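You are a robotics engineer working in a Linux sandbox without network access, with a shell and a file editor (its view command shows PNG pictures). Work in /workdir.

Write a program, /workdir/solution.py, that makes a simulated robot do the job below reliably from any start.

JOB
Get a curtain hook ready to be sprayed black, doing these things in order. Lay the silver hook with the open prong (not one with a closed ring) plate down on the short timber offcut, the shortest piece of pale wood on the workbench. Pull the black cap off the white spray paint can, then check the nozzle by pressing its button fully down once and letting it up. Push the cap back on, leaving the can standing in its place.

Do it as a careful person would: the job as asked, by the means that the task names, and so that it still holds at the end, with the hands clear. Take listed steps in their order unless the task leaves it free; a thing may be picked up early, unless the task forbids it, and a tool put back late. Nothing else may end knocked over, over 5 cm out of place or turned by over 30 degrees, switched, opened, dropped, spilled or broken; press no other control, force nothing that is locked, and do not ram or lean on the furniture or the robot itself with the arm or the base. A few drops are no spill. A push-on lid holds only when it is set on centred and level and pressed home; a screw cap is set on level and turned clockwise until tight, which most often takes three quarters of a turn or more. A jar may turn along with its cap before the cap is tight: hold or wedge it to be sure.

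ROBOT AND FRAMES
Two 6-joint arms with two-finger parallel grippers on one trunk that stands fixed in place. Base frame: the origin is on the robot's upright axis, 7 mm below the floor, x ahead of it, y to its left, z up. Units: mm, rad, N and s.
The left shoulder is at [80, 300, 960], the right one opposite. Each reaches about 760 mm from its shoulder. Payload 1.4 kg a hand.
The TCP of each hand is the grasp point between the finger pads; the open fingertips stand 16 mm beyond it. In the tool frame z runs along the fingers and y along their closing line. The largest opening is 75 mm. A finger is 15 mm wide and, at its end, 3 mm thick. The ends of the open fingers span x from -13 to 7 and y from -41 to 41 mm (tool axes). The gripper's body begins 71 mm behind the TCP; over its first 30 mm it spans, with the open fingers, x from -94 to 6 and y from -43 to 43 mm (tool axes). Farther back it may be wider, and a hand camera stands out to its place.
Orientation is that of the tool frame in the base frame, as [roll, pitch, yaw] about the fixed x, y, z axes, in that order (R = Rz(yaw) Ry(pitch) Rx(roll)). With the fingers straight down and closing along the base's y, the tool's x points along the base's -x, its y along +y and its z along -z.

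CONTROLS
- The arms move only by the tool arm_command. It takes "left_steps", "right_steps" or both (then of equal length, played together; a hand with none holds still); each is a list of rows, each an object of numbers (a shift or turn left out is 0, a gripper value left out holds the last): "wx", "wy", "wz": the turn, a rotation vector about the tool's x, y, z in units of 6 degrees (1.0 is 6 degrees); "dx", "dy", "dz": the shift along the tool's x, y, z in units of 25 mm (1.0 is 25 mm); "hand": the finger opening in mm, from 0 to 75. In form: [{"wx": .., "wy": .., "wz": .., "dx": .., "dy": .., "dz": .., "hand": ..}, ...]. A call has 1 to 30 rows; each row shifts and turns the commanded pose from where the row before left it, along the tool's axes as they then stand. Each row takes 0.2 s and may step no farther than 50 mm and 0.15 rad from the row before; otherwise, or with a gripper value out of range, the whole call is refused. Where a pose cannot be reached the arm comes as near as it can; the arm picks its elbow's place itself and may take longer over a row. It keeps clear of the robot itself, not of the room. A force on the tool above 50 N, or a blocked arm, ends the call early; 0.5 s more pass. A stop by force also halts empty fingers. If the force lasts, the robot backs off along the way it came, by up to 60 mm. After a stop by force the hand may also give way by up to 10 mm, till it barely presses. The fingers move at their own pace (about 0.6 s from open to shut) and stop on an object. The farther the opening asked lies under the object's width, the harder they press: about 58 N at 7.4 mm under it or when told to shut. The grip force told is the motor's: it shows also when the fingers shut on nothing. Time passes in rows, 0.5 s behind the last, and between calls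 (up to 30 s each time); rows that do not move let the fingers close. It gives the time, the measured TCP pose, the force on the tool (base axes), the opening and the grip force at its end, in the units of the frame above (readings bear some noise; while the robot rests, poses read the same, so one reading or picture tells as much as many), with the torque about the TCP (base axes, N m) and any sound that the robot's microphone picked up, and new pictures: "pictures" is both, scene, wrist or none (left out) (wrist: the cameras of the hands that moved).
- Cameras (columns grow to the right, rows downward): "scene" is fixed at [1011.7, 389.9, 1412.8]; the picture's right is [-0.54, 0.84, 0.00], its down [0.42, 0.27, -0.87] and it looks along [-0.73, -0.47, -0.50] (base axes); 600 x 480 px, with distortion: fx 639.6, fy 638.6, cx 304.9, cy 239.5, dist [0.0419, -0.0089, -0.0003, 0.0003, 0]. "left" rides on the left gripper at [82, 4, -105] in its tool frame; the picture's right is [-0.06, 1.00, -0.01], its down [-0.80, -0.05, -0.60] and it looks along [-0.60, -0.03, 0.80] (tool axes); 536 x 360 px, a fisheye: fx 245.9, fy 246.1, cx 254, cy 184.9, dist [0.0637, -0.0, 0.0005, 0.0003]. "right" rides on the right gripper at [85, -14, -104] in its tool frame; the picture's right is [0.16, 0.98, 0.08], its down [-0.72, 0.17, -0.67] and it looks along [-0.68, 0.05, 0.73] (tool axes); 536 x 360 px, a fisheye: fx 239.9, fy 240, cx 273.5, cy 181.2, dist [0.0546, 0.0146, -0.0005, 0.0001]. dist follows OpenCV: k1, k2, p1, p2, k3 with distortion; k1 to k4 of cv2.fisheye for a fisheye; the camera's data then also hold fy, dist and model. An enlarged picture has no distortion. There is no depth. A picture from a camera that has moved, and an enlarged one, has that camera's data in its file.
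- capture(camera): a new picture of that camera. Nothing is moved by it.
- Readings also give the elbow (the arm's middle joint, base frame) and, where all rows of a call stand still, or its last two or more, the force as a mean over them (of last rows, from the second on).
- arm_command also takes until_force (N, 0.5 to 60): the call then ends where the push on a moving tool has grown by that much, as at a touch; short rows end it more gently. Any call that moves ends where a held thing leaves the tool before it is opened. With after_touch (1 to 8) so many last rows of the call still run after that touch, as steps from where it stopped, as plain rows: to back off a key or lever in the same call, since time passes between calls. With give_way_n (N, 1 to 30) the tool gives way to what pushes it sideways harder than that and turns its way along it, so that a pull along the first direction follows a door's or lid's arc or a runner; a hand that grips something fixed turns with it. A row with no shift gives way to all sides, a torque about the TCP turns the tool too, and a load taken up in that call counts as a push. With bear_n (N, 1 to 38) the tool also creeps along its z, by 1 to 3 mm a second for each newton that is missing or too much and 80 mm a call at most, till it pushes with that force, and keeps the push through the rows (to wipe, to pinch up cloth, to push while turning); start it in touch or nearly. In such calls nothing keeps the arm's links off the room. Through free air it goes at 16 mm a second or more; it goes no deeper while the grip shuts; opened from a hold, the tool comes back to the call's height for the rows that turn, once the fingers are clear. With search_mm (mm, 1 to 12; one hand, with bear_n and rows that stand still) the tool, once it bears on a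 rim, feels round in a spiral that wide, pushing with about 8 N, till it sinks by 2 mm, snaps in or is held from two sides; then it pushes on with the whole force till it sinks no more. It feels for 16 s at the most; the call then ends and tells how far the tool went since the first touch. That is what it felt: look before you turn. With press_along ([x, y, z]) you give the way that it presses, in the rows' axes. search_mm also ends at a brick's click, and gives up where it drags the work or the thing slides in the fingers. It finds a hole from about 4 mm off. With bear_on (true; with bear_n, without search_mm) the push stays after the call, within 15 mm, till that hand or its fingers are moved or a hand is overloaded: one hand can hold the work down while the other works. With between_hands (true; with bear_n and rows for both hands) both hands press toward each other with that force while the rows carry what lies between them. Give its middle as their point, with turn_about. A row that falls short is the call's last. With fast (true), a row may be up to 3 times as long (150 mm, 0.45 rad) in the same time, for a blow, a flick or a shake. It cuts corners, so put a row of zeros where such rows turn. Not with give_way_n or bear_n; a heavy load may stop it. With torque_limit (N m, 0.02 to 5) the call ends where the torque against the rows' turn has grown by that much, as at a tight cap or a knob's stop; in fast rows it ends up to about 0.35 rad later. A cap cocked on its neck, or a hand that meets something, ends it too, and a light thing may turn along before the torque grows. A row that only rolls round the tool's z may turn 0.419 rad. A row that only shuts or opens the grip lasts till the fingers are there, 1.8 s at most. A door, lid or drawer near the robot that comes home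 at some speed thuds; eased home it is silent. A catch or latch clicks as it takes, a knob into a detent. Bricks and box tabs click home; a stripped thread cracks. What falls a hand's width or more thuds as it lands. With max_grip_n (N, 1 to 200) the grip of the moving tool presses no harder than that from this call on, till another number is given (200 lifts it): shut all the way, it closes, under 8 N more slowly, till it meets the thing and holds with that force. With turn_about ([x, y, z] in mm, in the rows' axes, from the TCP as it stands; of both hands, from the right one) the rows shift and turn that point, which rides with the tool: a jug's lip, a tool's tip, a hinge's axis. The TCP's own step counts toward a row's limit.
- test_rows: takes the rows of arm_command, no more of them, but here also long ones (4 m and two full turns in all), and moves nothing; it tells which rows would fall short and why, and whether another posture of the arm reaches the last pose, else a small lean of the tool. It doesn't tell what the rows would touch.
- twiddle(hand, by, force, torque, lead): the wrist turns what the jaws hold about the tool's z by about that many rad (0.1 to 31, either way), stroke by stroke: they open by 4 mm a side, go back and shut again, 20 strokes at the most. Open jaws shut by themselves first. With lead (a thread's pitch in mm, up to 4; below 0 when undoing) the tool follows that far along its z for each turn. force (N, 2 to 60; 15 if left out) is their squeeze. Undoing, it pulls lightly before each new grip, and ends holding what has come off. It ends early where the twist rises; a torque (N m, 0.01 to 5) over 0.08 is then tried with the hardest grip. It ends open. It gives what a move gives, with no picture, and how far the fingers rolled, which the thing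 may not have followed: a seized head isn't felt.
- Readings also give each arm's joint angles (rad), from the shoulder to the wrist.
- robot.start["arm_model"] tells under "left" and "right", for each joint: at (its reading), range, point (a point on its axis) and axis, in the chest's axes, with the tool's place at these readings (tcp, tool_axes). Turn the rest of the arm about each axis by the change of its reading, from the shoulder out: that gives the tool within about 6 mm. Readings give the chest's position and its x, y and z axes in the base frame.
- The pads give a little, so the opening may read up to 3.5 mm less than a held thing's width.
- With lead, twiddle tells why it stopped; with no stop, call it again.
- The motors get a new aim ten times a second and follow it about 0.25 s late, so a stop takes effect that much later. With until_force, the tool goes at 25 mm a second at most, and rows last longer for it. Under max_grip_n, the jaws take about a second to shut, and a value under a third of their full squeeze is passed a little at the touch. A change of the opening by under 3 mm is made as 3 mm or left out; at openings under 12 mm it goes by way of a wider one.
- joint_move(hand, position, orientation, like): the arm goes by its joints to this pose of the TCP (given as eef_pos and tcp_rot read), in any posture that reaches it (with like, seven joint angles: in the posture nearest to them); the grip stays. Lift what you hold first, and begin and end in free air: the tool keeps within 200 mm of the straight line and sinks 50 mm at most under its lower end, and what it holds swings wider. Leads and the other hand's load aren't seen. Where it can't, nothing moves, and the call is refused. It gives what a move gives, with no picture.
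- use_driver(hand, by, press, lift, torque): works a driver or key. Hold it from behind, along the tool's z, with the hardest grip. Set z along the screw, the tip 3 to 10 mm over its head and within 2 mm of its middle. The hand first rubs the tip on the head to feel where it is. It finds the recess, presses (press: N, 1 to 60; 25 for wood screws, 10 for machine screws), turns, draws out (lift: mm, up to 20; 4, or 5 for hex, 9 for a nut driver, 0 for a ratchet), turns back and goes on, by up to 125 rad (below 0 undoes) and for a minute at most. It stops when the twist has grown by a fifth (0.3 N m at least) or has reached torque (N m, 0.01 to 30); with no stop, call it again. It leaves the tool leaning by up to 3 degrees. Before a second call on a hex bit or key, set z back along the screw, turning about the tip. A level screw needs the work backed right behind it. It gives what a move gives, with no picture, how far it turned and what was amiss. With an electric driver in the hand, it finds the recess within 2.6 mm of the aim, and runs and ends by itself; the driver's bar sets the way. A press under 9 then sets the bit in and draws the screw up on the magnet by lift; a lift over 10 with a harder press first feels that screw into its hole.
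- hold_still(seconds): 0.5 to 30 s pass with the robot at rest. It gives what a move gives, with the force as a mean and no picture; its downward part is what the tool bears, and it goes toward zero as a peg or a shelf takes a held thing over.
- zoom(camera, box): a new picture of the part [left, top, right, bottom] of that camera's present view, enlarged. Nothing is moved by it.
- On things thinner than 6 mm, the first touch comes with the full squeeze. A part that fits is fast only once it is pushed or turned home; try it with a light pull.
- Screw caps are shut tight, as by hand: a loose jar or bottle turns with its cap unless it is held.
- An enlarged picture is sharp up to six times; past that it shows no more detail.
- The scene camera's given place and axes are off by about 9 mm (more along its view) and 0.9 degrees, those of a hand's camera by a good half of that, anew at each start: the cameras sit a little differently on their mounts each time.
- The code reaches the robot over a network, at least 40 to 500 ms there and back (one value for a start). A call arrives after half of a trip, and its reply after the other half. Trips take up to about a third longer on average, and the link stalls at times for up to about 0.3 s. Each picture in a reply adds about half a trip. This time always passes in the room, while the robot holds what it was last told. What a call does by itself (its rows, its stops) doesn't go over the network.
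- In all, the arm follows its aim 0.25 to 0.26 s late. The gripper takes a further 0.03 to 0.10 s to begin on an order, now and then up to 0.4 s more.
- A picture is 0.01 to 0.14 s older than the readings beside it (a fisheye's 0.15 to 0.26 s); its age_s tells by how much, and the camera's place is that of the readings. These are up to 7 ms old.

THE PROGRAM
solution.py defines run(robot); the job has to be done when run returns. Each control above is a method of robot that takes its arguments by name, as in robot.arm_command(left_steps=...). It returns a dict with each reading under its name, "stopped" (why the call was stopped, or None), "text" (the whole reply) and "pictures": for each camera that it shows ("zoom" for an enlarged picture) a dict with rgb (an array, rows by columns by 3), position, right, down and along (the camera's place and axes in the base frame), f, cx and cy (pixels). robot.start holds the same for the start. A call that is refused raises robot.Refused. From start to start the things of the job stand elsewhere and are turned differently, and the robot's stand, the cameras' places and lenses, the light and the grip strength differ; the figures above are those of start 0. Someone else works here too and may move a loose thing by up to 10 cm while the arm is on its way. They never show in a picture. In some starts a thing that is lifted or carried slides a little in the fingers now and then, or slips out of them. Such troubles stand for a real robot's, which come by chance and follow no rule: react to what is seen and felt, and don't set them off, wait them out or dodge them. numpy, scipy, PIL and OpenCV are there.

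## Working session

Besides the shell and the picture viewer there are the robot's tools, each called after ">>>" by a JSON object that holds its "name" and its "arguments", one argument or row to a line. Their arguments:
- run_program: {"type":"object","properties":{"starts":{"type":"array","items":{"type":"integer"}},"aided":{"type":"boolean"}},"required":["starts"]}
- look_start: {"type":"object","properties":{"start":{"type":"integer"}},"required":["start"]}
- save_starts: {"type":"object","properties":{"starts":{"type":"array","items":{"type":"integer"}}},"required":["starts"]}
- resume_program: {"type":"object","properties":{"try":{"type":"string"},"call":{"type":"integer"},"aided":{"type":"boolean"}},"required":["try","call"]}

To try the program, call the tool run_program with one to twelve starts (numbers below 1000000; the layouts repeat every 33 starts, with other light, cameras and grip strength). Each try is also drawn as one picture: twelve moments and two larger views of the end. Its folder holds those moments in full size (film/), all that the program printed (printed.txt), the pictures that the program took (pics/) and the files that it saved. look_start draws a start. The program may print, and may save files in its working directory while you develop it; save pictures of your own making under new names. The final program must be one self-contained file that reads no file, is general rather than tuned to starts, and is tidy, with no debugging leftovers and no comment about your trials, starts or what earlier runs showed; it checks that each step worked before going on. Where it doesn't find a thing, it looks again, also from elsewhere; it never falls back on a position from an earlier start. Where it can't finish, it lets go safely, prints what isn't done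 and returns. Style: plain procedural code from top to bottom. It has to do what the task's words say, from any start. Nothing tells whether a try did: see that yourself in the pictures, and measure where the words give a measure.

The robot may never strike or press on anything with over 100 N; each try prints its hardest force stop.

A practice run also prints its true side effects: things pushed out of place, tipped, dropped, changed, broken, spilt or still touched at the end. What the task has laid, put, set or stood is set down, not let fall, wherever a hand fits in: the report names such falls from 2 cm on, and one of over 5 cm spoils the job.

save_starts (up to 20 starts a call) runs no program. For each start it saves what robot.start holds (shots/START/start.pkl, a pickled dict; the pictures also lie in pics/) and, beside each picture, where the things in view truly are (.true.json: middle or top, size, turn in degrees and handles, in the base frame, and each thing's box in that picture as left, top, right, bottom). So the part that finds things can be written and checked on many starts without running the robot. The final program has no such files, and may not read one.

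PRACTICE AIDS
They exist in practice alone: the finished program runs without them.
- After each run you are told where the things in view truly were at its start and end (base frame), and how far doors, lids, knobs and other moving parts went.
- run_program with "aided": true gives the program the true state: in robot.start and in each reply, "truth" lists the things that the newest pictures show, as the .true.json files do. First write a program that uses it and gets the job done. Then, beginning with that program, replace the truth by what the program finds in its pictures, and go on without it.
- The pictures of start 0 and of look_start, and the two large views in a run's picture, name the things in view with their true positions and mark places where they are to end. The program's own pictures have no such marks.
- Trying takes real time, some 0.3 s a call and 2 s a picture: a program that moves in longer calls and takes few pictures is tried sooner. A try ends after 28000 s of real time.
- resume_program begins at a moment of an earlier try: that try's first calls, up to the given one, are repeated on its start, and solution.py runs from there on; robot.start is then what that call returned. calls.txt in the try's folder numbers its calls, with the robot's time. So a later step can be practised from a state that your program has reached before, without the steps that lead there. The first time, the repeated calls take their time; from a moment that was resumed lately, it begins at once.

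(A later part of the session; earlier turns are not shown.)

```bash
cd /workdir; cat src/00_head.py src/80_survey.py
```

```text
"""Lay the open curtain hook on the timber offcut, then uncap, test and recap the spray can.

The hand cameras first calibrate the arms and find the things by their outlines. The left hand lays
the hook and holds the can. The right hand pulls the cap, stands it on the bench, presses the button
and pushes the cap back on. Each step is checked by sight, grip width or sound; if one fails, the
hands back off, look at the bench anew and go on from what they see.
"""
from contextlib import suppress
from itertools import product
from types import SimpleNamespace as Record

import cv2
import numpy as np
from scipy import ndimage
from scipy.optimize import least_squares
from scipy.spatial import ConvexHull, cKDTree
from scipy.spatial.distance import cdist
from scipy.spatial.transform import Rotation

UP = np.array([0.0, 0.0, 1.0])

# Slices of a finger from its tip to its root: tool z, lowest tool x, thickness.
FINGER = [(16, -8, 3), (-12, -37, 8), (-35, -58, 16), (-60, -94, 26), (-70, -94, 26)]

# A finger's outline as its camera sees it: tool x, distance from the pad's face, tool z.
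FINGER_OUTLINE = [(6, 19.6, -42), (6, 7.15, -11.8), (5.5, 2.7, 15.5), (5.5, 0, 15.5), (-7.2, 0, 15.5),
                  (-37, 2, -14), (-58, 3.85, -35)]
JOINT_OFFSET_SPREAD = np.radians([1.2, 0.25, 0.25, 3, 2.5, 3])
JOINT_PLAY = np.radians([0.1, 0.07, 0.1, 0.02, 0.03, 0.03])
JOINT_FRICTION = np.array([0.0033, 0.010, 0.0055, 0.0035, 0.0033, 0.003])  # rad by which a joint trails its order
LEAST_TURN = np.array([0.0006, 0.0006, 0.0006, 0.0015, 0.002, 0.004])
JOINT_STIFFNESS = np.array([80e3, 80e3, 80e3, 10e3, 10e3, 10e3])  # N mm / rad
MOST_LEAD = 0.65  # rad by which the order may lead the tool before the arm counts as blocked
PRESS_REACH = 510.0  # within this distance of its upright axis an arm can press down steeply

# Shapes of the things (mm). Each thing's origin lies in the middle of its underside.
OFFCUT = np.array([200.0, 89.0, 38.0])
PLATE = np.array([80.0, 37.0, 2.5])
HOLE_X, HOLE_Y, HOLE_RADIUS = 31.0, 10.5, 2.7
PRONG_RADIUS, PRONG_BEND, PRONG_RISE, PRONG_END = 2.7, 15.0, 28.0, 18.0
CAN_RADIUS, BAND_LOW, BAND_HIGH, LABEL_TOP = 33.0, 37.0, 62.5, 150.0
DOME_FOOT, DOME_KNEE, DOME_TOP = (30.8, 158.0), (26.5, 167.5), (14.9, 178.8)  # radius, height
BUTTON_RADIUS, BUTTON_FOOT, BUTTON_TOP, BUTTON_TRAVEL = 7.45, 183.6, 194.4, 4.0
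CAP_SEAT, CAP_HEIGHT, CAP_RADIUS, CAP_WIDTH = 156.7, 46.7, 32.4, 66.0
CAP_RIM, CAP_KNEE, CAP_TOP = (CAP_RADIUS, 0.0), (31.85, 43.7), (29.7, CAP_HEIGHT)

FINGERTIP = np.array([5.5, 0.0, 15.7])
CAP_SINK = 4.7  # by so much the cap looks lower where it stands on the bench
CAP_GRASP = 33.0  # height of the TCP over the cap's rim
CAP_LIFT = 48.0  # takes the cap clear over the button
GRAIN = 6.0  # radius of the balls that stand for obstacles
ATTEMPTS = 8
BENCH_GUESS, TRAVEL_HEIGHT = 800.0, 1080.0
LOOKOUTS = [(350, 400, 5, 70), (410, 300, 0, 64), (370, 110, -20, 66), (340, 200, -10, 70)]  # x, y, heading, dip


# ---------------------------------------------------------------- surveying the bench

def heading_of(pose):
    return np.degrees(np.arctan2(-pose[0, 1], pose[1, 1]))


def dip_of(pose):
    return np.degrees(np.arctan2(-pose[2, 2], -pose[2, 0]))


def lookout(arm, number=0):
    x, y, heading, dip = LOOKOUTS[number]
    return frame([x, arm.side * y, TRAVEL_HEIGHT], aim(arm.side * heading, dip))


def bearing(arm, point):
    return np.degrees(np.arctan2(point[1] - arm.points[0, 1], point[0] - arm.points[0, 0]))


def overlook(arm, point, aside=0):
    """A high pose from which the hand's camera sees the point."""
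    heading, distance = np.clip(bearing(arm, point), -35, 35) + aside, np.linalg.norm((point - arm.points[0])[:2])
    x, y, _ = arm.points[0] + np.clip(distance - 130, 180, 310) * spokes(np.radians(heading))
    return frame([x, y, TRAVEL_HEIGHT], aim(heading, 68))


def calibrate(job):
    """Raise both hands, take pictures from the lookouts and calibrate by them."""
    views, close_ups = [], []
    for arm in job.arms:
        (x, y, z), heading = tool_pose(arm)[:3, 3], heading_of(tool_pose(arm))
        if z < TRAVEL_HEIGHT - 50:
            move(job, arm, frame([x, y, max(z, 950)], aim(heading, 86)))
            views.append(look(job, arm))
            move(job, arm, frame([x, y, TRAVEL_HEIGHT - 20], aim(heading, 60 if x > 450 else 72)))
    for arm in job.arms:
        for number in range(len(LOOKOUTS)):
            move(job, arm, shifted(lookout(arm, number), job.aside), 40)
            views.append(look(job, arm))
            if number % 2 == 0:
                close_ups.append(look_at(job, arm, apply(tool_pose(arm), [0, 0, -5]), 70))
        if not calibrate_mount(arm, [view for view in close_ups + views if view.arm is arm]):
            raise Trouble(f"the {arm.name} camera does not show its fingers")
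    job.bench = calibrate_arms(job.arms, views, BENCH_GUESS)
    return views


def survey(job):
    """Pictures of the bench from the lookouts of both hands."""
    views = []
    for arm in job.arms:
        for number in range(len(LOOKOUTS)):
            move(job, arm, shifted(lookout(arm, number), job.aside), 40)
            views.append(unhidden(job, look(job, arm), apply(tool_pose(arm), [0, 0, 400])))
    return views


def hide_behind(view, body, point):
    """Mark as unseen what those balls cover that are nearer than the point."""
    distances = np.linalg.norm(body[:, :3] - view.pose[:3, 3], axis=1)
    near = distances < np.linalg.norm(point - view.pose[:3, 3])
    for pixel, size in zip(project(view, body[near, :3]), view.focal[0] * (body[near, 3] + 2) / distances[near]):
        cv2.circle(view.clear, np.clip(pixel, -9999, 9999).astype(int).tolist(), int(size), 0, -1)


def unhidden(job, view, point, thing=None):
    """The view without what the other arm or the hand's load hides of the thing at the point."""
    arm, other = view.arm, job.arms[1 - view.arm.index]
    hide_behind(view, arm_balls(other, true_joints(other), hand_balls(other.gap), other.held is not thing), point)
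    if arm.held and arm.held is not thing:
        hide_behind(view, balls(apply(tool_pose(arm) @ arm.hold, arm.held.points), GRAIN), point)
    return view


def close_up(job, arm, thing, pose):
    middle = apply(pose, thing.middle)
    return unhidden(job, look_at(job, arm, middle, thing.radius), middle, thing)


def see(job, arm, thing, spread, least=0.5):
    """Look closely at a thing and correct its pose, which is known within the spread (mm and degrees)."""
    if arm.held is thing:
        if not grips(arm):
            raise Trouble(f"the {thing.name} has slipped out of the fingers")
        thing.pose = tool_pose(arm) @ arm.hold
    view = close_up(job, arm, thing, thing.pose)
    pose, marks = fit_pose([view], thing.outline, thing.pose, spread)
    for scale in (3, 5, 4, 6) if arm.held is thing else (3,):
        if share_found(marks) < 0.7:
            wider = fit_pose([view], thing.outline, thing.pose, scale * np.array(spread))
            if share_found(wider[1]) > share_found(marks) + 0.12:
                pose, marks = wider
                print("wider", thing.name, scale)  #DBG
    snap(job, thing.name, [view], thing.outline, pose, marks)  #DBG
    if share_found(marks) < least:
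        raise Trouble(f"the {thing.name} is not where it should be")
    thing.pose = pose
    if arm.held is thing:
        arm.hold = np.linalg.inv(tool_pose(arm)) @ pose
    return pose


def best_fit(views, outline, guesses, spread, least):
    fits = [fit_pose(views, outline, guess, spread) for guess in guesses]
    print("   best_fit", outline.__name__, [int(100 * share_found(marks)) for _, marks in fits])  #DBG
    fits = [(share_found(marks), pose) for pose, marks in fits if share_found(marks) > least]
    return max(fits, key=lambda fit: fit[0])[1] if fits else None


def last_seen(thing):
    return [] if thing.pose is None else [levelled(thing.pose)]


def find_can(job, views):
    """Find the can, and see whether its cap is on."""
    can = job.can
    guesses = find_round_things(views, job.bench, can.outline, 3) + last_seen(can)
    can.pose = best_fit(views, can.outline, guesses, [5, 5, 1, 0.3, 0.3, 0], 0.5)
    if can.pose is None:
        can.pose = best_fit(views, body_outline, guesses, [5, 5, 1, 0.3, 0.3, 0], 0.55)
    if can.pose is not None:
        seat = shifted(can.pose, CAP_SEAT * UP)
        dress_can(can, best_fit(views, cap_outline, [seat], [2, 2, 2, 2, 2, 0], 0.45) is not None)


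def find_cap(job, views):
    guesses = find_round_things(views, job.bench - CAP_SINK, parked_cap_outline, 4) + last_seen(job.cap)
    job.cap.outline = parked_cap_outline
    return best_fit(views, parked_cap_outline, guesses, [5, 5, 1, 0.3, 0.3, 0], 0.55)


def rate_hook(view, guess):
    """Fit the hook, and rate how well edges run along both flanks of its prong (0 to 2)."""
    pose, marks = fit_pose([view], hook_outline, guess, [1, 1, 2, 0.5, 0.5, 1])
    flanks = prong_outline(pose, view)[:, None]
    colour = sample(view.log, project(view, flanks[..., :3] + np.linspace(-2, 2.5, 10)[:, None] * flanks[..., 6:9]))
    edges = contrast(colour[:, 3:] - colour[:, :-3], PLAIN).max(1).reshape(2, -1).min(0)
    rating = np.tanh(edges / 0.1).mean() + share_found(marks[:, -len(flanks):])
    snap(None, "prong%d" % (100 * rating), [view], hook_outline, pose, marks)  #DBG
    return rating, pose


def find_hook(job, views):
    """Look closely at each grey plate, and return the pose of the one that carries the open prong."""
    guesses = last_seen(job.hook) + find_rectangles(views, job.bench, PLATE, [-1, 0, 1], 8)
    guesses += [guess for guess in find_rectangles(views, job.bench + OFFCUT[2], PLATE, [-1.3, -0.3, 0.7], 4)
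                if overhang(job, guess) < 45]
    for aside in (0, 20, -20):
        best = (1.25, None)
        for guess in guesses:
            move(job, job.left, shifted(overlook(job.left, guess[:3, 3], aside), job.aside), 40)
            view = close_up(job, job.left, job.hook, guess)
            plate = best_fit([view], plate_outline, [guess], [4, 4, 2, 0.3, 0.3, 4], 0.55)
            for turn in (0, np.pi) if plate is not None else ():
                best = max(best, rate_hook(view, plate @ flat_pose(0, 0, 0, turn)), key=lambda rated: rated[0])
            if best[0] > 1.5:
                break
        if best[1] is not None:
            return best[1]
    return None


def overhang(job, hook):
    """How far the hook's plate juts out over the offcut's edges; below zero if it lies within them."""
    corners = apply(np.linalg.inv(job.offcut.pose) @ hook, grid([-0.5, 0.5], [-0.5, 0.5], [0]).reshape(-1, 3) * PLATE)
    return (abs(corners) - OFFCUT / 2)[:, :2].max()


def note_clutter(job, views):
    """Map the other things on the bench as columns of points."""
    points = map_clutter(views, job.bench)
    for thing in (job.offcut, job.hook, job.can, job.cap):
        if thing.pose is not None:
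            points = points[cKDTree(apply(thing.pose, thing.points)).query(points)[0] > 35]
    tall = points[points[:, 2] > job.bench + 215]
    tops = np.unique(np.round(np.r_[points + 5 * UP, tall - [25, 0, 0]] / 10), axis=0) * 10
    columns = (tops[:, None] - np.outer(range(0, 310, 10), UP)).reshape(-1, 3)
    job.clutter = np.unique(columns[columns[:, 2] > job.bench], axis=0)
    edges, job.spots = map_bench(views, job.bench)
    job.edges = edges[edges[:, 0] < -0.97]


def find_things(job):
    """Find all things of the job, and what stands around them."""
    views = survey(job) if job.calibrated else calibrate(job)
    keep_views(job, views)  #DBG
    job.offcut.pose = best_fit(views, offcut_outline, find_rectangles(views, job.bench, OFFCUT, [1, 1, 1], 2),
                               [5, 5, 1, 0.3, 0.3, 3], 0.5)
    find_can(job, views)
    job.hook.pose = None if job.offcut.pose is None else find_hook(job, views)
    job.cap.pose = None if job.can.capped else find_cap(job, views)
    note_clutter(job, views)
    job.calibrated |= job.offcut.pose is not None and job.can.pose is not None
    for thing in [job.offcut, job.hook, job.can] + [job.cap] * (not job.can.capped):
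        if thing.pose is None:
            raise Trouble(f"the {thing.name} is not to be seen")
    travel(job, job.right, lookout(job.right))
```

```bash
cd /workdir; cat src/90_job.py
```

```text
# ---------------------------------------------------------------- handling

def option(goal, way, cost=0.0, gap=75, **more):
    """A goal pose, reached in a straight line from goal + way with the fingers so far apart."""
    poses = [shifted(goal, share * way) for share in np.linspace(0, 1, int(np.linalg.norm(way) / 40) + 2)]
    return Record(goal=goal, way=way, cost=cost, gap=gap, poses=poses, **more)


def close_in(job, arm, thing, choice, turn=0.0, least=0.5):
    """Bring the tool to the choice's goal, which goes with the thing, looking anew after each step."""
    travel(job, arm, shifted(choice.goal, choice.way))
    local, length = np.linalg.inv(levelled(thing.pose)) @ choice.goal, np.linalg.norm(choice.way)
    for doubt, rest in ((7, min(length, 75)), (2.5, min(0.6 * length, 45)), (2, min(0.25 * length, 20)), (2, 0)):
        thing.pose = levelled(thing.pose)
        pose = see(job, arm, thing, [doubt, doubt, doubt / 2, 0.5, 0.5, turn], least)
        goal = frame(apply(pose, local[:3, 3]), (levelled(pose) @ local)[:3, :3])
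        move(job, arm, shifted(goal, rest * unit(choice.way)), 12, 1.5)
    see(job, arm, thing, [2, 2, 1, 0.3, 0.3, turn], least)
    if np.linalg.norm(difference(goal, tool_pose(arm))[:3]) > 7:
        raise Trouble(f"the {arm.name} hand does not get to the {thing.name}")
    choice.goal = levelled(thing.pose) @ local
    return goal


def take(job, arm, thing, width, force=200):
    arm.opening, arm.width, arm.held = round(arm.gap), width, thing
    arm.hold = np.linalg.inv(tool_pose(arm)) @ thing.pose
    grip(job, arm, 0, force)
    if not grips(arm):
        raise Trouble(f"the fingers missed the {thing.name}")
    arm.hold = np.linalg.inv(tool_pose(arm)) @ thing.pose


def let_go(job, arm, way):
    grip(job, arm, min(arm.opening, 75))
    arm.held, arm.carrying, arm.away = None, False, shifted(tool_pose(arm), way)
    move(job, arm, arm.away, 12)
    arm.adrift = True


def lift(job, arm, goal):
    arm.carrying, arm.away = True, goal
    move(job, arm, goal, 12, 3)
    see(job, arm, arm.held, arm.held.play)


def set_down(job, arm, goal):
    """Lower the held thing till it rests on something."""
    move(job, arm, shifted(goal, 10 * UP), 12, 2.5)
    for depth in (3, 8, 13, 18):
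        move(job, arm, shifted(goal, -depth * UP), 8)
        if not grips(arm):
            break
        if tool_pose(arm)[2, 3] > goal[2, 3] - depth + 4.5:
            move(job, arm, shifted(tool_pose(arm), -UP), 8)
            arm.held.pose = tool_pose(arm) @ arm.hold
            return
    raise Trouble(f"the {arm.held.name} does not come to rest")


def upright_at(arm, point, way, cost):
    """Ways to bring the held thing upright to a point."""
    turn = bearing(arm, point) - heading_of(np.linalg.inv(arm.hold))
    return [option(flat_pose(*point, np.radians(turn + aside)) @ np.linalg.inv(arm.hold), way, cost + abs(aside) / 15)
            for aside in range(-45, 46, 15)]


def put_aside(job, arm):
    """Stand the held thing on a bare spot of the bench."""
    thing, places = arm.held, []
    level = job.bench - CAP_SINK * (thing is job.cap)
    for x, y, free in job.spots[job.spots[:, 2] > 48]:
        distance = np.linalg.norm([x, y] - tool_pose(arm)[:2, 3])
        if distance < 420 and arm.side * y > -100:
            way = 140 * UP - 30 * spokes(np.radians(bearing(arm, [x, y])))
            places += upright_at(arm, [x, y, level], way, max(85 - free, 0) / 3 + distance / 50)[::3]
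    place = rank_choices(room_around(job, arm), arm, places)[0]
    tell("park", place)  #DBG
    spot = (place.goal @ arm.hold)[:3, 3]
    travel(job, arm, shifted(place.goal, place.way))
    move(job, arm, shifted(place.goal, 0.25 * place.way))
    with suppress(Trouble):
        see(job, arm, thing, thing.play)
    set_down(job, arm, flat_pose(*spot, yaw_of(tool_pose(arm) @ arm.hold)) @ np.linalg.inv(arm.hold))
    let_go(job, arm, place.way)


# ---------------------------------------------------------------- the hook

def hook_grasps():
    """Grasps of the prong in the hook's own axes: by its flat sides, or across its bend.

    With a skewed grasp the fingers turn the hook square as they shut."""
    grasps = []
    for dip, heading, skew in product((80, 70, 62, 55, 50, 45, 38), (0, 90, 180, 270), (0, -15, 15, -30, 30)):
        axes, across = aim(heading + skew, dip), bool(heading % 180)
        place = [PRONG_BEND, 0, 28] if across else np.array([PRONG_BEND, 0, 41]) + 6 * axes[:, 2] + 4 * axes[:, 0]
        grasps.append(Record(local=frame(place, axes), square=frame(place, aim(heading, dip)),
                             cost=4 * across + abs(dip - 68) / 6 + abs(skew) / 1.5,
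                             width=2 * PRONG_RADIUS + across * 2 * PRONG_BEND,
                             opening=60 if across else 36 + abs(skew) / 2))
    return grasps


def hook_places(job, hold, gap):
    """Ways to set the hook on the offcut: well inside its edges, and best in its middle."""
    places = []
    for along in (-30, 0, 30):
        for yaw in np.radians(range(0, 360, 20)):
            local = flat_pose(along, 0, OFFCUT[2], yaw)
            hook = levelled(job.offcut.pose) @ local
            cost = 0.5 * max(overhang(job, hook) + 20, 0) + abs(along) / 5
            places.append(option(hook @ np.linalg.inv(hold), 45 * UP, cost, gap, local=local))
    return places


def choose_pick(job):
    """The best of the clear grasps from which the hook can also be set on the offcut."""
    arm, hook, picks, plans = job.left, job.hook, [], []
    for grasp in hook_grasps():
        goal = levelled(hook.pose) @ grasp.local
        picks.append(option(goal, 30 * (UP - goal[:3, 2]), grasp.cost, grasp.opening, grasp=grasp))
    room = room_around(job, arm, hook, job.offcut)
    for pick in rank_choices(room_around(job, arm, hook), arm, picks):
        with suppress(Trouble):
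            pick.cost += rank_choices(room, arm, hook_places(job, np.linalg.inv(pick.grasp.square), pick.gap))[0].cost
            plans.append(pick)
        if len(plans) == 6:
            break
    if not plans:
        raise Trouble("the hook cannot be brought to the offcut")
    return min(plans, key=lambda pick: pick.cost)


def pick_hook(job):
    arm, hook, pick = job.left, job.hook, choose_pick(job)
    tell("pick", pick)  #DBG
    grip(job, arm, pick.gap)
    close_in(job, arm, hook, pick, 2)
    hook.pose = hook.pose @ pick.grasp.local @ np.linalg.inv(pick.grasp.square)
    job.laid = False
    take(job, arm, hook, pick.grasp.width)
    lift(job, arm, shifted(tool_pose(arm), pick.way))


def place_hook(job):
    arm, hook = job.left, job.hook
    place = rank_choices(room_around(job, arm, job.offcut), arm, hook_places(job, arm.hold, arm.opening))[0]
    tell("place", place)  #DBG
    travel(job, arm, shifted(place.goal, place.way))
    see(job, arm, hook, hook.play)
    see(job, arm, job.offcut, [6, 6, 3, 0.5, 0.5, 2])
    set_down(job, arm, levelled(job.offcut.pose) @ place.local @ np.linalg.inv(arm.hold))
    job.laid = True
    let_go(job, arm, 30 * (UP - tool_pose(arm)[:3, 2]))
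    see(job, arm, hook, [4, 4, 2, 1, 1, 4])


def hook_is_laid(job):
    if not job.laid or job.hook.pose is None or job.offcut.pose is None:
        return False
    height = job.hook.pose[2, 3] - job.offcut.pose[2, 3] - OFFCUT[2]
    return abs(height) < 10 and tilt_of(job.hook.pose) < 6 and overhang(job, job.hook.pose) < 0


# ---------------------------------------------------------------- the can

def beside(base, heading, dip, height, short=0.0):
    """A grasp of an upright round thing, with the TCP so many mm short of its axis."""
    return frame(base[:3, 3] + UP * height - short * spokes(np.radians(heading)), aim(heading, dip))


def cap_grasps(cap, lift):
    """Grasps of the upright cap, the steeper the better, from which it can be lifted."""
    grasps = [option(beside(cap, heading, dip, CAP_GRASP), lift * UP - 55 * aim(heading, dip)[:, 2], abs(dip - 65) / 5)
              for heading in range(-90, 91, 10) for dip in (30, 35, 40, 45, 50, 55, 60, 70)]
    for grasp in grasps:
        grasp.poses.append(shifted(grasp.goal, CAP_LIFT * UP))
    return grasps


def overlap(hold, grasp):
    """A cost for hands whose headings are so alike that one hides the cap from the other."""
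    return max(85 - heading_of(grasp) + heading_of(hold), 0) ** 2 / 60


def can_holds(job, *shifts):
    """The left hand's clear holds of the can, best first; they stay clear if the can is shifted so."""
    holds = [option(beside(job.can.pose, heading, dip, height, 7), 40 * UP - 60 * spokes(np.radians(heading)))
             for heading in range(-100, 11, 10) for dip in (5, 10) for height in range(96, 125, 7)]
    for hold in holds:
        hold.poses.append(shifted(hold.poses[-1], 80 * UP))
        hold.poses += [shifted(pose, shift) for pose in hold.poses for shift in shifts]
    return rank_choices(room_around(job, job.can, *job.arms), job.left, holds)


def hold_can(job, hold):
    arm, before = job.left, job.can.pose[:3, 3]
    tell("hold", hold)  #DBG
    travel(job, job.right, lookout(job.right))
    grip(job, arm, 75)
    travel(job, arm, shifted(hold.goal, hold.way + 80 * UP))
    hold.goal = shifted(hold.goal, see(job, arm, job.can, [7, 7, 4, 0.5, 0.5, 0], 0.4)[:3, 3] - before)
    close_in(job, arm, job.can, hold)
    take(job, arm, job.can, 2 * CAN_RADIUS)


def release_can(job):
    let_go(job, job.left, 40 * UP - 60 * spokes(np.radians(heading_of(tool_pose(job.left)))))


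def carry_can(job, place):
    """Take the can's weight, carry it just above the bench to the place and hand the weight back."""
    arm, shift = job.left, place - job.can.pose[:3, 3]
    hold_can(job, can_holds(job, shift / 2, shift)[0])
    start, shift = tool_pose(arm), (place - job.can.pose[:3, 3]) * [1, 1, 0]
    for force in np.arange(2, 16, 0.75):
        bear(job, (arm, force * UP))
        trace(job, arm, "weigh %.1f" % force)  #DBG
        if tool_pose(arm)[2, 3] > start[2, 3] + 3 + force / 2:
            break
    print("weighed", force, shift)  #DBG
    move(job, arm, shifted(start, 15 * UP), 6, 3)
    move(job, arm, shifted(start, shift + 15 * UP), 10, 3)
    move(job, arm, shifted(start, shift), 5)
    bear(job, (arm, 0 * UP))
    trace(job, arm, "down")  #DBG
    see(job, arm, job.can, [3, 3, 3, 2, 2, 0], 0.4)
    release_can(job)


def bring_can_near(job):
    """If the can stands too far off to be pressed steeply, move it to a nearer bare spot for the time being."""
    place, axis, room, choices = job.can.pose[:3, 3], job.right.points[0, :2], room_around(job, job.can), []
    for x, y, free in job.spots[job.spots[:, 2] > 38]:
        spot = np.array([x, y, place[2]])
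        if np.linalg.norm(spot[:2] - axis) < PRESS_REACH and np.linalg.norm(spot - place) < 220:
            clear = room.tree.query(np.linspace(place, spot, 9)[1:, None] + job.can.points)[0].min() - 2 * GRAIN
            cost = np.linalg.norm(spot - place) / 8 - np.linalg.norm(spot - job.offcut.pose[:3, 3]) / 12
            if clear > 5:
                choices.append((cost + max(55 - free, 0) / 3 + crowding(clear), spot))
    if choices and np.linalg.norm(place[:2] - axis) > PRESS_REACH + 20:
        job.home = place if job.home is None else job.home
        carry_can(job, min(choices, key=lambda choice: choice[0])[1])


def put_can_back(job):
    carry_can(job, job.home)
    job.home = None


def choose_hold(job):
    """A hold of the can for the left hand that leaves the right hand room at its top."""
    grasps = cap_grasps(shifted(job.can.pose, CAP_SEAT * UP), 0)
    grasps = rank_choices(room_around(job, job.can, *job.arms), job.right, grasps)[:60]
    return min(can_holds(job), key=lambda hold: hold.cost + min(
        grasp.cost + 2 * crowding(gap_between(hold.bodies[0], grasp.bodies[0])) + overlap(hold.goal, grasp.goal)
        for grasp in grasps))


def take_seated_cap(job):
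    arm, grasps = job.right, cap_grasps(shifted(job.can.pose, CAP_SEAT * UP), 0)
    for grasp in grasps if job.left.held else ():
        grasp.cost += overlap(tool_pose(job.left), grasp.goal)
    grasp = rank_choices(room_around(job, arm, job.can), arm, grasps)[0]
    tell("pull", grasp)  #DBG
    grip(job, arm, 75)
    close_in(job, arm, job.can, grasp)
    job.cap.pose, job.cap.outline = job.can.pose @ frame(CAP_SEAT * UP), held_cap_outline
    take(job, arm, job.cap, 2 * CAP_RADIUS)


def pull_cap(job):
    left, right = job.left, job.right
    bring_can_near(job)
    hold_can(job, choose_hold(job))
    take_seated_cap(job)
    seated, holding, most = tool_pose(right), tool_pose(left), firmest(left)
    for force in np.arange(3, most + 9, 1.5):
        bear(job, (left, -min(force + 1, most) * UP), (right, force * (UP - 0.1 * unit(seated[:3, 2] * [1, 1, 0]))))
        trace(job, left, "pull %.1f" % force); trace(job, right, "pull")  #DBG
        if "pop" in job.heard or (tool_pose(right) - seated - tool_pose(left) + holding)[2, 3] > 30:
            break
    else:
        raise Trouble("the cap does not come off")
    print("popped at", force, job.heard, "most %.0f" % most)  #DBG
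    dress_can(job.can, False)
    right.push = np.zeros(6)
    lift(job, right, shifted(seated, CAP_LIFT * UP))
    bear(job, (left, 0 * UP))
    see(job, right, job.can, [2, 2, 2, 0.5, 0.5, 0], 0.4)


def park_cap(job):
    put_aside(job, job.right)
    job.cap.outline = parked_cap_outline
    see(job, job.right, job.cap, [3, 3, 2, 1, 1, 0])
    if job.left.held:
        release_can(job)


def watch_button(job, can):
    """How far the button is down, and where the fingertips are from the middle of its top (NaN if unseen)."""
    view = look_at(job, job.right, apply(can, job.can.middle), job.can.radius)
    can, marks = fit_pose([view], neck_outline, can, [3, 3, 3, 0.7, 0.7, 0])
    button, more = fit_pose([view], button_outline, shifted(can, -2 * UP), [0.2, 0.2, 2, 0, 0, 0])
    snap(job, "neck", [view], neck_outline, can, marks); snap(job, "button", [view], button_outline, button, more)  #DBG
    if min(share_found(marks), share_found(more)) < 0.4:
        return np.nan, np.full(3, np.nan)
    tip = apply(np.linalg.inv(button) @ tool_pose(job.right), FINGERTIP) - BUTTON_TOP * UP
    print(" travel %.1f" % (can[2, 3] - button[2, 3]), "tip", tip, job.right.force, tr(job)[1], tr(job)[0][:1], job.reply.get("heard"))  #DBG
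    return can[2, 3] - button[2, 3], tip


def touch_button(job):
    """Rest the shut fingertips lightly on the middle of the button."""
    travel(job, job.left, lookout(job.left))
    arm, top = job.right, job.can.pose[:3, 3] + BUTTON_TOP * UP
    slants = [(aim(bearing(arm, top) + aside, dip), abs(dip - 75) + abs(aside) / 3)
              for aside in range(-30, 31, 15) for dip in range(27, 78, 3)]
    touches = [option(frame(top + 8 * UP - axes @ FINGERTIP, axes), -22 * axes[:, 2], cost, 0) for axes, cost in slants]
    touch = rank_choices(room_around(job, arm, job.can), arm, touches)[0]
    tell("press", touch)  #DBG
    grip(job, arm, 0)
    for _ in range(4):
        over = close_in(job, arm, job.can, touch)
        move(job, arm, shifted(over, -13 * UP), 5)
        bear(job, (arm, -3 * UP))
        depth, tip = watch_button(job, job.can.pose)
        if depth > 1.5 or (np.linalg.norm(tip[:2]) < 3 and abs(tip[2]) < 2):
            return shifted(over, 10 * UP + touch.way)
        bear(job, (arm, 0 * UP))
        move(job, arm, shifted(over, touch.way), 12)
    raise Trouble("the fingertips do not settle on the button")


def press_button(job):
    """Press harder, step by step, till the button is seen to be fully down, and one step more; then let it up."""
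    arm, away, down = job.right, touch_button(job), False
    under_hand, most = np.linalg.inv(tool_pose(arm)) @ shifted(job.can.pose, 3 * UP), firmest(arm)
    for force in np.r_[np.arange(20, most - 1, 4), most]:
        bear(job, (arm, -force * UP))
        if down:
            break
        depth, tip = watch_button(job, tool_pose(arm) @ under_hand)
        print("  at %.0f of %.0f N" % (force, most))  #DBG
        if np.linalg.norm(tip) > BUTTON_RADIUS + 2 or arm.force[2] < 0.4 * force:
            raise Trouble("the fingertips slid off the button")
        job.tested = down = depth > BUTTON_TRAVEL - 0.7
    print("pressed %.1f at %.0f of %.0f" % (depth, force, most))  #DBG
    job.tested = True
    bear(job, (arm, 0 * UP))
    move(job, arm, away, 12)
    if not (down and watch_button(job, job.can.pose)[0] < 1.5):
        print("The button was pressed, but it was not seen to go fully down and up again.")


def pick_cap(job):
    arm, cap = job.right, job.cap
    travel(job, job.left, lookout(job.left))
    grasps = cap_grasps(cap.pose, 90)
    seat = apply(job.can.pose, CAP_SEAT * UP)
    for grasp in grasps:
        over = reach(arm, beside(frame(seat), bearing(arm, seat), dip_of(grasp.goal), CAP_GRASP + CAP_LIFT))
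        grasp.cost += 100 if over is None else strain(over)
    grasp = rank_choices(room_around(job, arm, cap), arm, grasps)[0]
    tell("pick cap", grasp)  #DBG
    grip(job, arm, 75)
    close_in(job, arm, cap, grasp)
    take(job, arm, cap, 2 * CAP_RADIUS, 28)
    cap.outline = held_cap_outline
    lift(job, arm, shifted(tool_pose(arm), grasp.way))


def set_cap_on(job):
    """Lower the cap over the button, centred and level, till it rests on the can."""
    arm, can, cap = job.right, job.can, job.cap
    places = upright_at(arm, apply(can.pose, CAP_SEAT * UP), CAP_LIFT * UP, 0)
    place = rank_choices(room_around(job, arm, can), arm, places)[0]
    tell("refit", place)  #DBG
    travel(job, arm, shifted(place.goal, place.way))
    for doubt, height in ((5, 42), (2, 26), (2, 13), (2, 6), (2, 0)):
        see(job, arm, cap, [3, 3, 3, doubt, doubt, 0])
        see(job, arm, can, [doubt, doubt, doubt, 0.3, 0.3, 0], 0.3)
        print("   rel", cap.pose[:3, 3] - apply(can.pose, CAP_SEAT * UP), tr(job))  #DBG
        goal = frame(apply(can.pose, (CAP_SEAT + height) * UP), turn_between(cap.pose[:3, 2], UP) @ cap.pose[:3, :3])
        move(job, arm, goal @ np.linalg.inv(arm.hold), 10, 1.2 if height else None)
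    grip(job, arm, 0)


def push_cap_on(job):
    arm = job.right
    travel(job, job.left, lookout(job.left))
    if arm.held:
        set_cap_on(job)
    else:
        take_seated_cap(job)
    for force in np.arange(3, min(1.6 * firmest(arm), 50), 3):
        press_down(job, arm, force)
        trace(job, arm, "push %d" % force)  #DBG
        if "snap" in job.heard:
            break
    else:
        raise Trouble("the cap does not snap on")
    print("snapped at %.0f of %.0f" % (force, firmest(arm)))  #DBG
    job.cap.pose, job.sealed, arm.carrying = None, True, False
    dress_can(job.can, True)
    bear(job, (arm, 0 * UP))
    let_go(job, arm, -55 * tool_pose(arm)[:3, 2])
    see(job, arm, job.can, [2, 2, 2, 0.5, 0.5, 0])


# ---------------------------------------------------------------- the whole job

def next_step(job):
    if not hook_is_laid(job):
        return place_hook if job.left.held else pick_hook
    if not job.tested:
        return pull_cap if job.can.capped else park_cap if job.right.held else press_button
    if not (job.sealed and job.can.capped):
        return push_cap_on if job.right.held or job.can.capped else pick_cap
    return None if job.home is None else put_can_back


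def back_off(job):
    """Stop pressing, put down what is being carried, let go of the rest and raise both hands."""
    bear(job, *[(arm, 0 * UP) for arm in job.arms])
    for arm in (job.right, job.left):
        if arm.held is job.can:
            release_can(job)
        if arm.held and not (arm.carrying and grips(arm)):
            grip(job, arm, min(arm.opening, 75))
            arm.held, arm.carrying = None, False
        if arm.away is not None:
            away, arm.away = arm.away, None
            move(job, arm, away, 12)
        if arm.held:
            put_aside(job, arm)
    for arm in sorted(job.arms, key=lambda arm: -tool_pose(arm)[2, 3]):
        travel(job, arm, lookout(arm), 260)
        grip(job, arm, 75)


def do_job(job):
    if job.calibrated:
        back_off(job)
    find_things(job)
    while next_step(job):
        print("   STEP", next_step(job).__name__)  #DBG
        next_step(job)(job)
    travel(job, job.left, overlook(job.left, job.hook.pose[:3, 3], 10))
    travel(job, job.right, lookout(job.right, 3))
    see(job, job.left, job.offcut, [4, 4, 2, 0.5, 0.5, 2])
    see(job, job.left, job.hook, [4, 4, 2, 1, 1, 3], 0.4)
    see(job, job.right, job.can, [4, 4, 2, 0.5, 0.5, 0])
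    if not hook_is_laid(job):
        raise Trouble("the hook does not lie on the offcut")


def give_up(job):
    for _ in range(3 if job.calibrated else 0):
        with suppress(Trouble, job.robot.Refused):
            back_off(job)
            break
    steps = [("laying the hook", hook_is_laid(job)), ("testing the nozzle", job.tested),
             ("pushing the cap on", job.sealed), ("putting the can back", job.home is None)]
    print("Not done:", ", ".join(step for step, done in steps if not done) or "the last check")


def run(robot):
    left, right, things = make_arm(robot.start, "left"), make_arm(robot.start, "right"), make_things()
    job = Record(robot=robot, left=left, right=right, arms=[left, right], things=list(things.values()), **things,
                 calibrated=False, laid=False, tested=False, sealed=False, home=None)
    dress_can(job.can, True)
    for attempt in range(ATTEMPTS):
        job.aside = 25 * min(attempt, 1) * spokes(2.4 * attempt)
        try:
            do_job(job)
            print("The hook lies on the offcut and the can is capped again.")
            return
        except (Trouble, robot.Refused) as trouble:
            print(f"Trouble: {trouble}.")
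    give_up(job)
```

View /workdir/runs/033_start208/film.png

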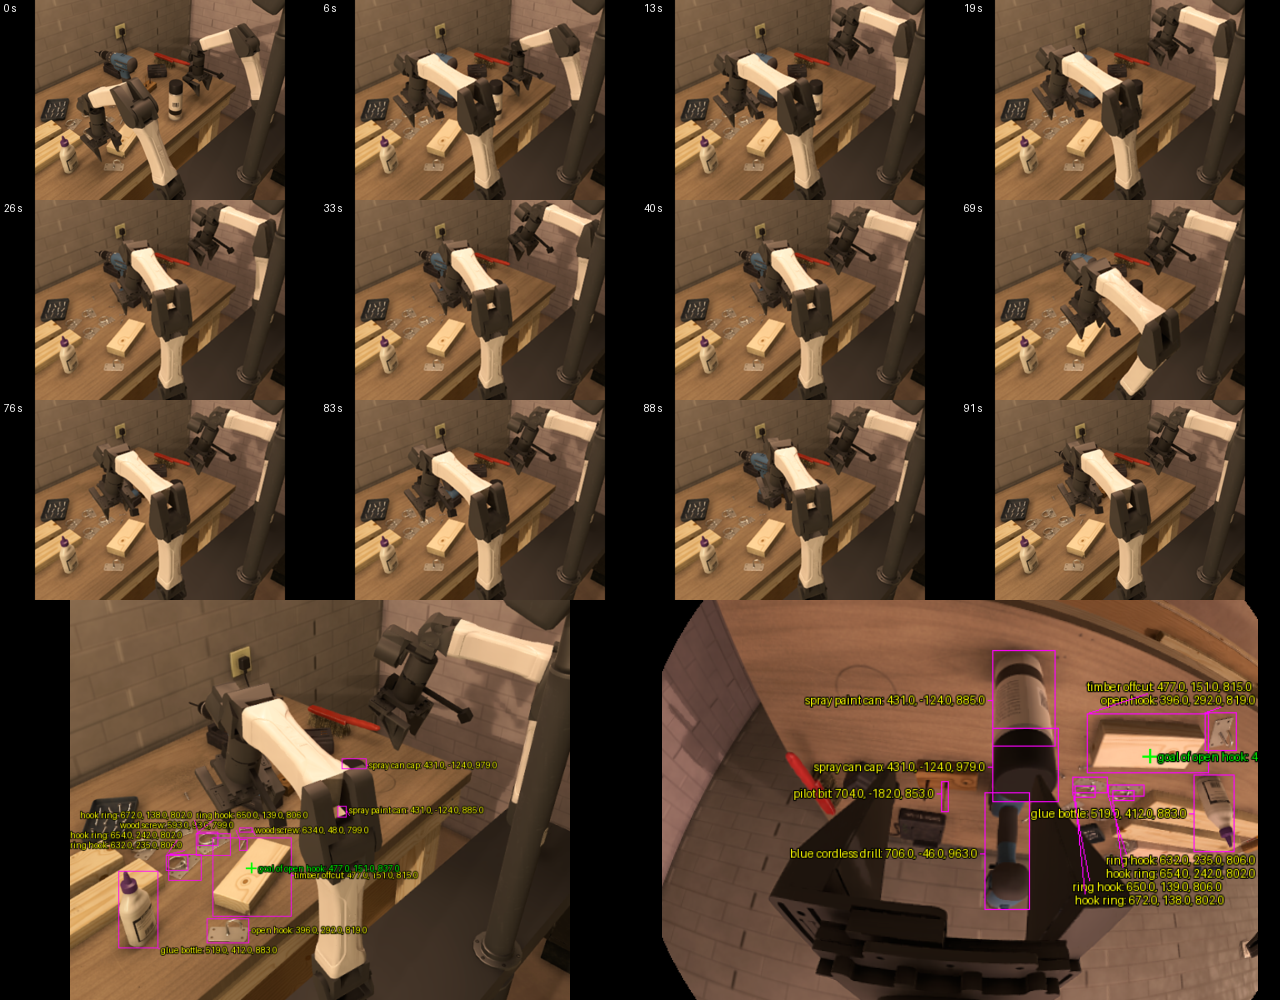

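```bash
cd /workdir; cat src/20_fit.py src/50_find.py
```

```text
# ---------------------------------------------------------------- fitting outlines to pictures
# An outline is an array with one row for each point: place, tangent, the direction
# toward the thing's inside, and how the inside looks (DARK, PALE, DIM for mostly
# dark, or PLAIN for anyhow; HIDDEN if unseen).

DARK, PALE, DIM, PLAIN, HIDDEN = 1, -1, 2, 0, 9


def outline_rows(points, tangents, inward, shade):
    parts = np.broadcast_arrays(points, tangents, inward)
    return np.c_[np.hstack(parts), np.broadcast_to(shade, len(points))].astype(float)


def line_outline(a, b, inward, shade, count):
    a, b = np.array(a, float), np.array(b, float)
    return outline_rows(a + np.outer((np.arange(count) + 0.5) / count, b - a), unit(b - a), inward, shade)


def placed(pose, outline):
    turn = pose[:3, :3].T
    return np.c_[apply(pose, outline[:, :3]), outline[:, 3:6] @ turn, outline[:, 6:9] @ turn, outline[:, 9]]


def contrast(change, shade):
    """Strength of a colour change from inside to outside, given how the inside looks."""
    light = change.mean(-1)
    hue = np.linalg.norm(change - light[..., None], axis=-1)
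    return np.where(abs(shade) == DARK, np.maximum(light * shade, 0), np.hypot(light, 1.5 * hue))


def edge_profiles(view, outline_of, values, spread, reach):
    """Edge strength across each seen outline point, and how the values move the points."""
    outline = outline_of(values, view)
    pixels = project(view, outline[:, :3])
    seen = (outline[:, 9] != HIDDEN) & (sample(view.clear, pixels) > 0.99)
    outline, pixels = outline[seen], pixels[seen]
    if not seen.any():
        return np.zeros((0, 2 * reach + 1)), np.zeros((0, len(values))), seen
    along = unit(project(view, outline[:, :3] + 0.1 * outline[:, 3:6]) - pixels)
    across = along[:, ::-1] * [1, -1]
    across[((project(view, outline[:, :3] + 0.1 * outline[:, 6:9]) - pixels) * across).sum(1) > 0] *= -1
    scan = pixels[:, None] + np.arange(-reach - 1, reach + 2)[:, None] * across[:, None]
    colour = sum(sample(view.log, scan + k * along[:, None]) for k in (-1.5, 0, 1.5)) / 3
    clear = sample(view.clear, scan) > 0.99
    strength = contrast(colour[:, 2:] - colour[:, :-2], outline[:, 9:]) * (clear[:, 2:] & clear[:, :-2])
    slopes = [((project(view, outline_of(values + step, view)[seen, :3]) - pixels) * across).sum(1) * 100
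              for step in np.diag(spread) / 100]
    return strength, np.transpose(slopes), seen


def search_profiles(strength, slopes):
    """The change (in spreads) that lays most of the outline on edges, by a narrowing random search."""
    random, reach = np.random.default_rng(0), strength.shape[1] // 2
    votes, rows = strength / (strength + 0.12), np.arange(len(strength))
    votes -= np.median(votes, axis=1, keepdims=True)
    normal = slopes.T @ slopes / len(slopes)
    width = max(np.sqrt(np.trace(normal)) / 4, 1.0)
    trials = random.normal(size=(3000, slopes.shape[1])) * random.uniform(0.3, 1.4, (3000, 1))
    while True:
        smooth = ndimage.gaussian_filter1d(ndimage.maximum_filter1d(votes, 2 * int(width / 2) + 1), width / 2)
        columns = np.clip(np.round(trials @ slopes.T).astype(int) + reach, 0, 2 * reach)
        best = trials[np.argsort(0.003 * (trials ** 2).sum(1) - smooth[rows, columns].mean(1))[:60]]
        if width < 0.8:
            return best[0]
        width *= 0.72
        scatter = np.linalg.inv(normal * len(normal) / width ** 2 + 6 * np.eye(len(normal)))
        trials = np.r_[best, np.repeat(best, 20, 0) + random.multivariate_normal(0 * best[0], scatter, 1200)]


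def fit_outline(views, outline_of, spread):
    """Find the values (zero, give or take their spread) that lay the outline on the pictures' edges.

    Returns them with a mark for each point of each view: 1 on an edge, 0 off it, NaN unseen."""
    spread = np.array(spread, float)
    values = np.zeros(len(spread))

    def measure(reach):
        parts = zip(*[edge_profiles(view, outline_of, values, spread, reach) for view in views])
        return [np.concatenate(part) for part in parts]

    for share in (1.0, 0.25):
        _, slopes, seen = measure(1)
        if seen.sum() >= 12:
            strength, slopes, _ = measure(int(min(3 * share * np.linalg.norm(slopes, axis=1).max() + 4, 150)))
            values += search_profiles(strength, slopes * share) * spread * share
    for softness in (2.0, 1.2, 0.8, 0.7):
        strength, slopes, seen = measure(4)
        rows = np.arange(len(strength))
        peak = np.argmax(strength[:, 1:-1] * np.exp(-np.arange(-3, 4) ** 2 / 14.0), 1) + 1
        before, at, after = (strength[rows, peak + k] for k in (-1, 0, 1))
        miss = peak - 4 + np.clip((after - before) / np.maximum(2 * (2 * at - before - after), 1e-6), -1, 1)
        weight = (at / (at + 0.08)) ** 2 / (1 + (miss / softness) ** 2) ** 2
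        values += spread * np.linalg.solve(slopes.T @ (slopes * weight[:, None]) + np.eye(len(spread)),
                                           slopes.T @ (weight * miss) - values / spread)
    marks = np.full(len(seen), np.nan)
    marks[seen] = (abs(miss) < 1.2) & (at > 0.06)
    return values, marks.reshape(len(views), -1)


def share_found(marks):
    """The share of the seen outline that lies on edges; low if little of it is seen."""
    return np.nansum(marks) / max(np.isfinite(marks).sum(), 0.3 * marks.size)


# ---------------------------------------------------------------- searching pictures

def bench_grid(step, level):
    return grid(np.arange(280, 860, step), np.arange(-620, 620, step), [level])[:, :, 0]


def best_spots(score, apart, count):
    """Indices of the highest peaks of a score map."""
    peaks = np.argwhere((score == ndimage.maximum_filter(score, 2 * apart + 1)) & (score > 0))
    return [tuple(peak) for peak in peaks[np.argsort(-score[tuple(peaks.T)])[:count]]]


def colour_map(views, points):
    """The middle colour of each point over the views, relative to the bench's colour."""
    layers = []
    for view in views:
        pixels = project(view, points)
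        colour, seen = sample(view.log, pixels), sample(view.clear, pixels) > 0.99
        if seen.any():
            layers.append(np.where(seen[..., None], colour - np.median(colour[seen], 0), np.nan))
    return np.ma.median(np.ma.masked_invalid(layers), 0).filled(0).astype(np.float32)


def find_rectangles(views, level, size, tint, count):
    """Likely poses of a box on the given level whose top stands out on all four sides by its tint."""
    step = size[1] / 16
    points = bench_grid(step, level + size[2])
    image = colour_map(views, points) @ np.float32(tint)
    reach = int(0.7 * size[0] / step)
    offsets, yaws, scores = step * grid(*[range(-reach, reach + 1)] * 2), np.radians(np.arange(0, 180, 5)), []
    for yaw in yaws:
        local = offsets @ rot([0, 0, yaw])[:2, :2]
        beyond = (abs(local) - size[:2] / 2) / step
        sides = []
        for axis, sign in ((0, -1), (0, 1), (1, -1), (1, 1)):
            strip = (abs(beyond[..., axis]) < 4) & (beyond[..., 1 - axis] < 0) & (sign * local[..., axis] > 0)
            inner, outer = strip & (beyond[..., axis] < 0), strip & (beyond[..., axis] > 0)
            sides.append(cv2.filter2D(image, -1, inner / inner.sum() - outer / outer.sum()))
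        scores.append(np.min(sides, 0) + 0.3 * np.minimum(np.mean(sides, 0), 2 * np.min(sides, 0)))
    spots = best_spots(np.max(scores, 0), 12, count)
    print("   rect", np.round([100 * np.max(scores, 0)[spot] for spot in spots]))  #DBG
    return [flat_pose(*points[spot][:2], level, yaws[np.argmax([score[spot] for score in scores])]) for spot in spots]


def find_round_things(views, level, outline, count):
    """Likely poses of an upright round thing, by the contrast across its dark outline."""
    points = bench_grid(6, level)
    rows = outline(np.eye(4), Record(pose=frame([350, 0, 330])))
    rows = rows[np.isin(rows[:, 9], (DARK, DIM))][::2]
    probes = rows[:, :3] + np.array([7, -7])[:, None, None] * rows[:, 6:9]
    votes, seen = 0, 3 * len(rows)
    for view in views:
        toward = unit((view.pose[:3, 3] - points) * [1, 1, 0])
        axes = np.stack(np.broadcast_arrays(toward, np.cross(UP, toward), UP), -2)
        inner, outer = (project(view, points[:, :, None] + side @ axes) for side in probes)
        light, valid = view.log.mean(2), sample(view.clear, inner) * sample(view.clear, outer) > 0.99
        votes += (valid * np.tanh(2 * (sample(light, outer) - sample(light, inner)))).sum(-1)
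        seen += valid.sum(-1)
    spots = best_spots(votes / seen, 6, count)
    print("   round", np.round([100 * (votes / seen)[spot] for spot in spots]))  #DBG
    return [frame(points[spot]) for spot in spots]


def map_clutter(views, level):
    """Points on whatever stands on the bench: those where the views show the same sideways change of colour."""
    xs, ys, zs = np.arange(340, 860, 6), np.arange(-600, 601, 2.5), level + np.arange(-10, 300, 5)
    sparse = grid(xs, zs, ys[::8])[..., [0, 2, 1]].reshape(len(xs) * len(zs), -1, 3)
    between = grid(range(len(sparse)), np.arange(len(ys)) / 8)[..., ::-1]
    total, squares, count, rays = 0, 0, 0, []
    for view in views:
        pixels = sample(project(view, sparse).astype(np.float32), between)
        below = sample(unit(sparse - view.pose[:3, 3])[..., 2].astype(np.float32), between) < -0.06
        valid = cv2.erode(((sample(view.clear, pixels) > 0.99) & below).astype(np.float32), np.ones((1, 5)))
        colour = sample(2 * view.log - view.log.mean(2, keepdims=True), pixels)
        change = cv2.filter2D(colour, -1, np.array([[-1, -2, 0, 2, 1]]) / 3) * valid[..., None]
        change /= np.sqrt(cv2.blur((change ** 2).sum(-1), (5, 1)) + 0.04)[..., None]
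        total, squares, count = total + change, squares + (change ** 2).sum(-1), count + valid
        rays.append((valid * (pixels // 3 @ [1, 200])).astype(int).ravel())
    alike, most = (ndimage.gaussian_filter(part.reshape(len(xs), len(zs), -1), (0, 1.3, 5)) for part in (
        (total ** 2).sum(-1) - squares, (squares + 0.06 * count + 0.15) * np.maximum(count - 1, 1.5)))
    cells = np.flatnonzero(alike > 0.31 * most)
    score, wins = (alike / most).ravel()[cells], 0
    for ray in rays:
        best = np.r_[9, np.zeros(ray.max())]
        np.maximum.at(best, ray[cells], score)
        wins = wins + (score > 0.93 * best[ray[cells]])
    solid = np.zeros(alike.shape, bool)
    solid.flat[cells[wins >= np.maximum(3, 0.55 * count.ravel()[cells])]] = True
    solid[:, zs < level + 15] = False
    lumps = ndimage.label(ndimage.maximum_filter(solid, (2, 5, 3)))[0] * solid
    i, k, j = np.nonzero(solid & (np.bincount(lumps.ravel())[lumps] > 70))
    return np.c_[xs[i], ys[j], zs[k]]


def map_bench(views, level):
    """The bench top's edges (rows a, b, c with ax + by + c < 0 inside), and bare spots (x, y, free radius)."""
    points = bench_grid(5, level)
    colour = cv2.GaussianBlur(colour_map(views, points), (0, 0), 1)
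    middle = (abs(points[..., 0] - 520) < 70) & (abs(points[..., 1]) < 500)
    colour -= np.median(colour[middle], 0)
    light = colour.mean(-1)
    bare = (abs(light) < 0.3) & (np.linalg.norm(colour - light[..., None], axis=-1) < 0.07)
    free = 5 * ndimage.distance_transform_edt(np.pad(bare, 1))[1:-1, 1:-1]
    patches = ndimage.label(free > 15)[0]
    top = np.isin(patches, patches[middle & (free > 15)])
    spots = np.dstack([points[..., :2], free * top])[::4, ::4].reshape(-1, 3)
    return ConvexHull(points[top, :2]).equations - [0, 0, 15], spots
```

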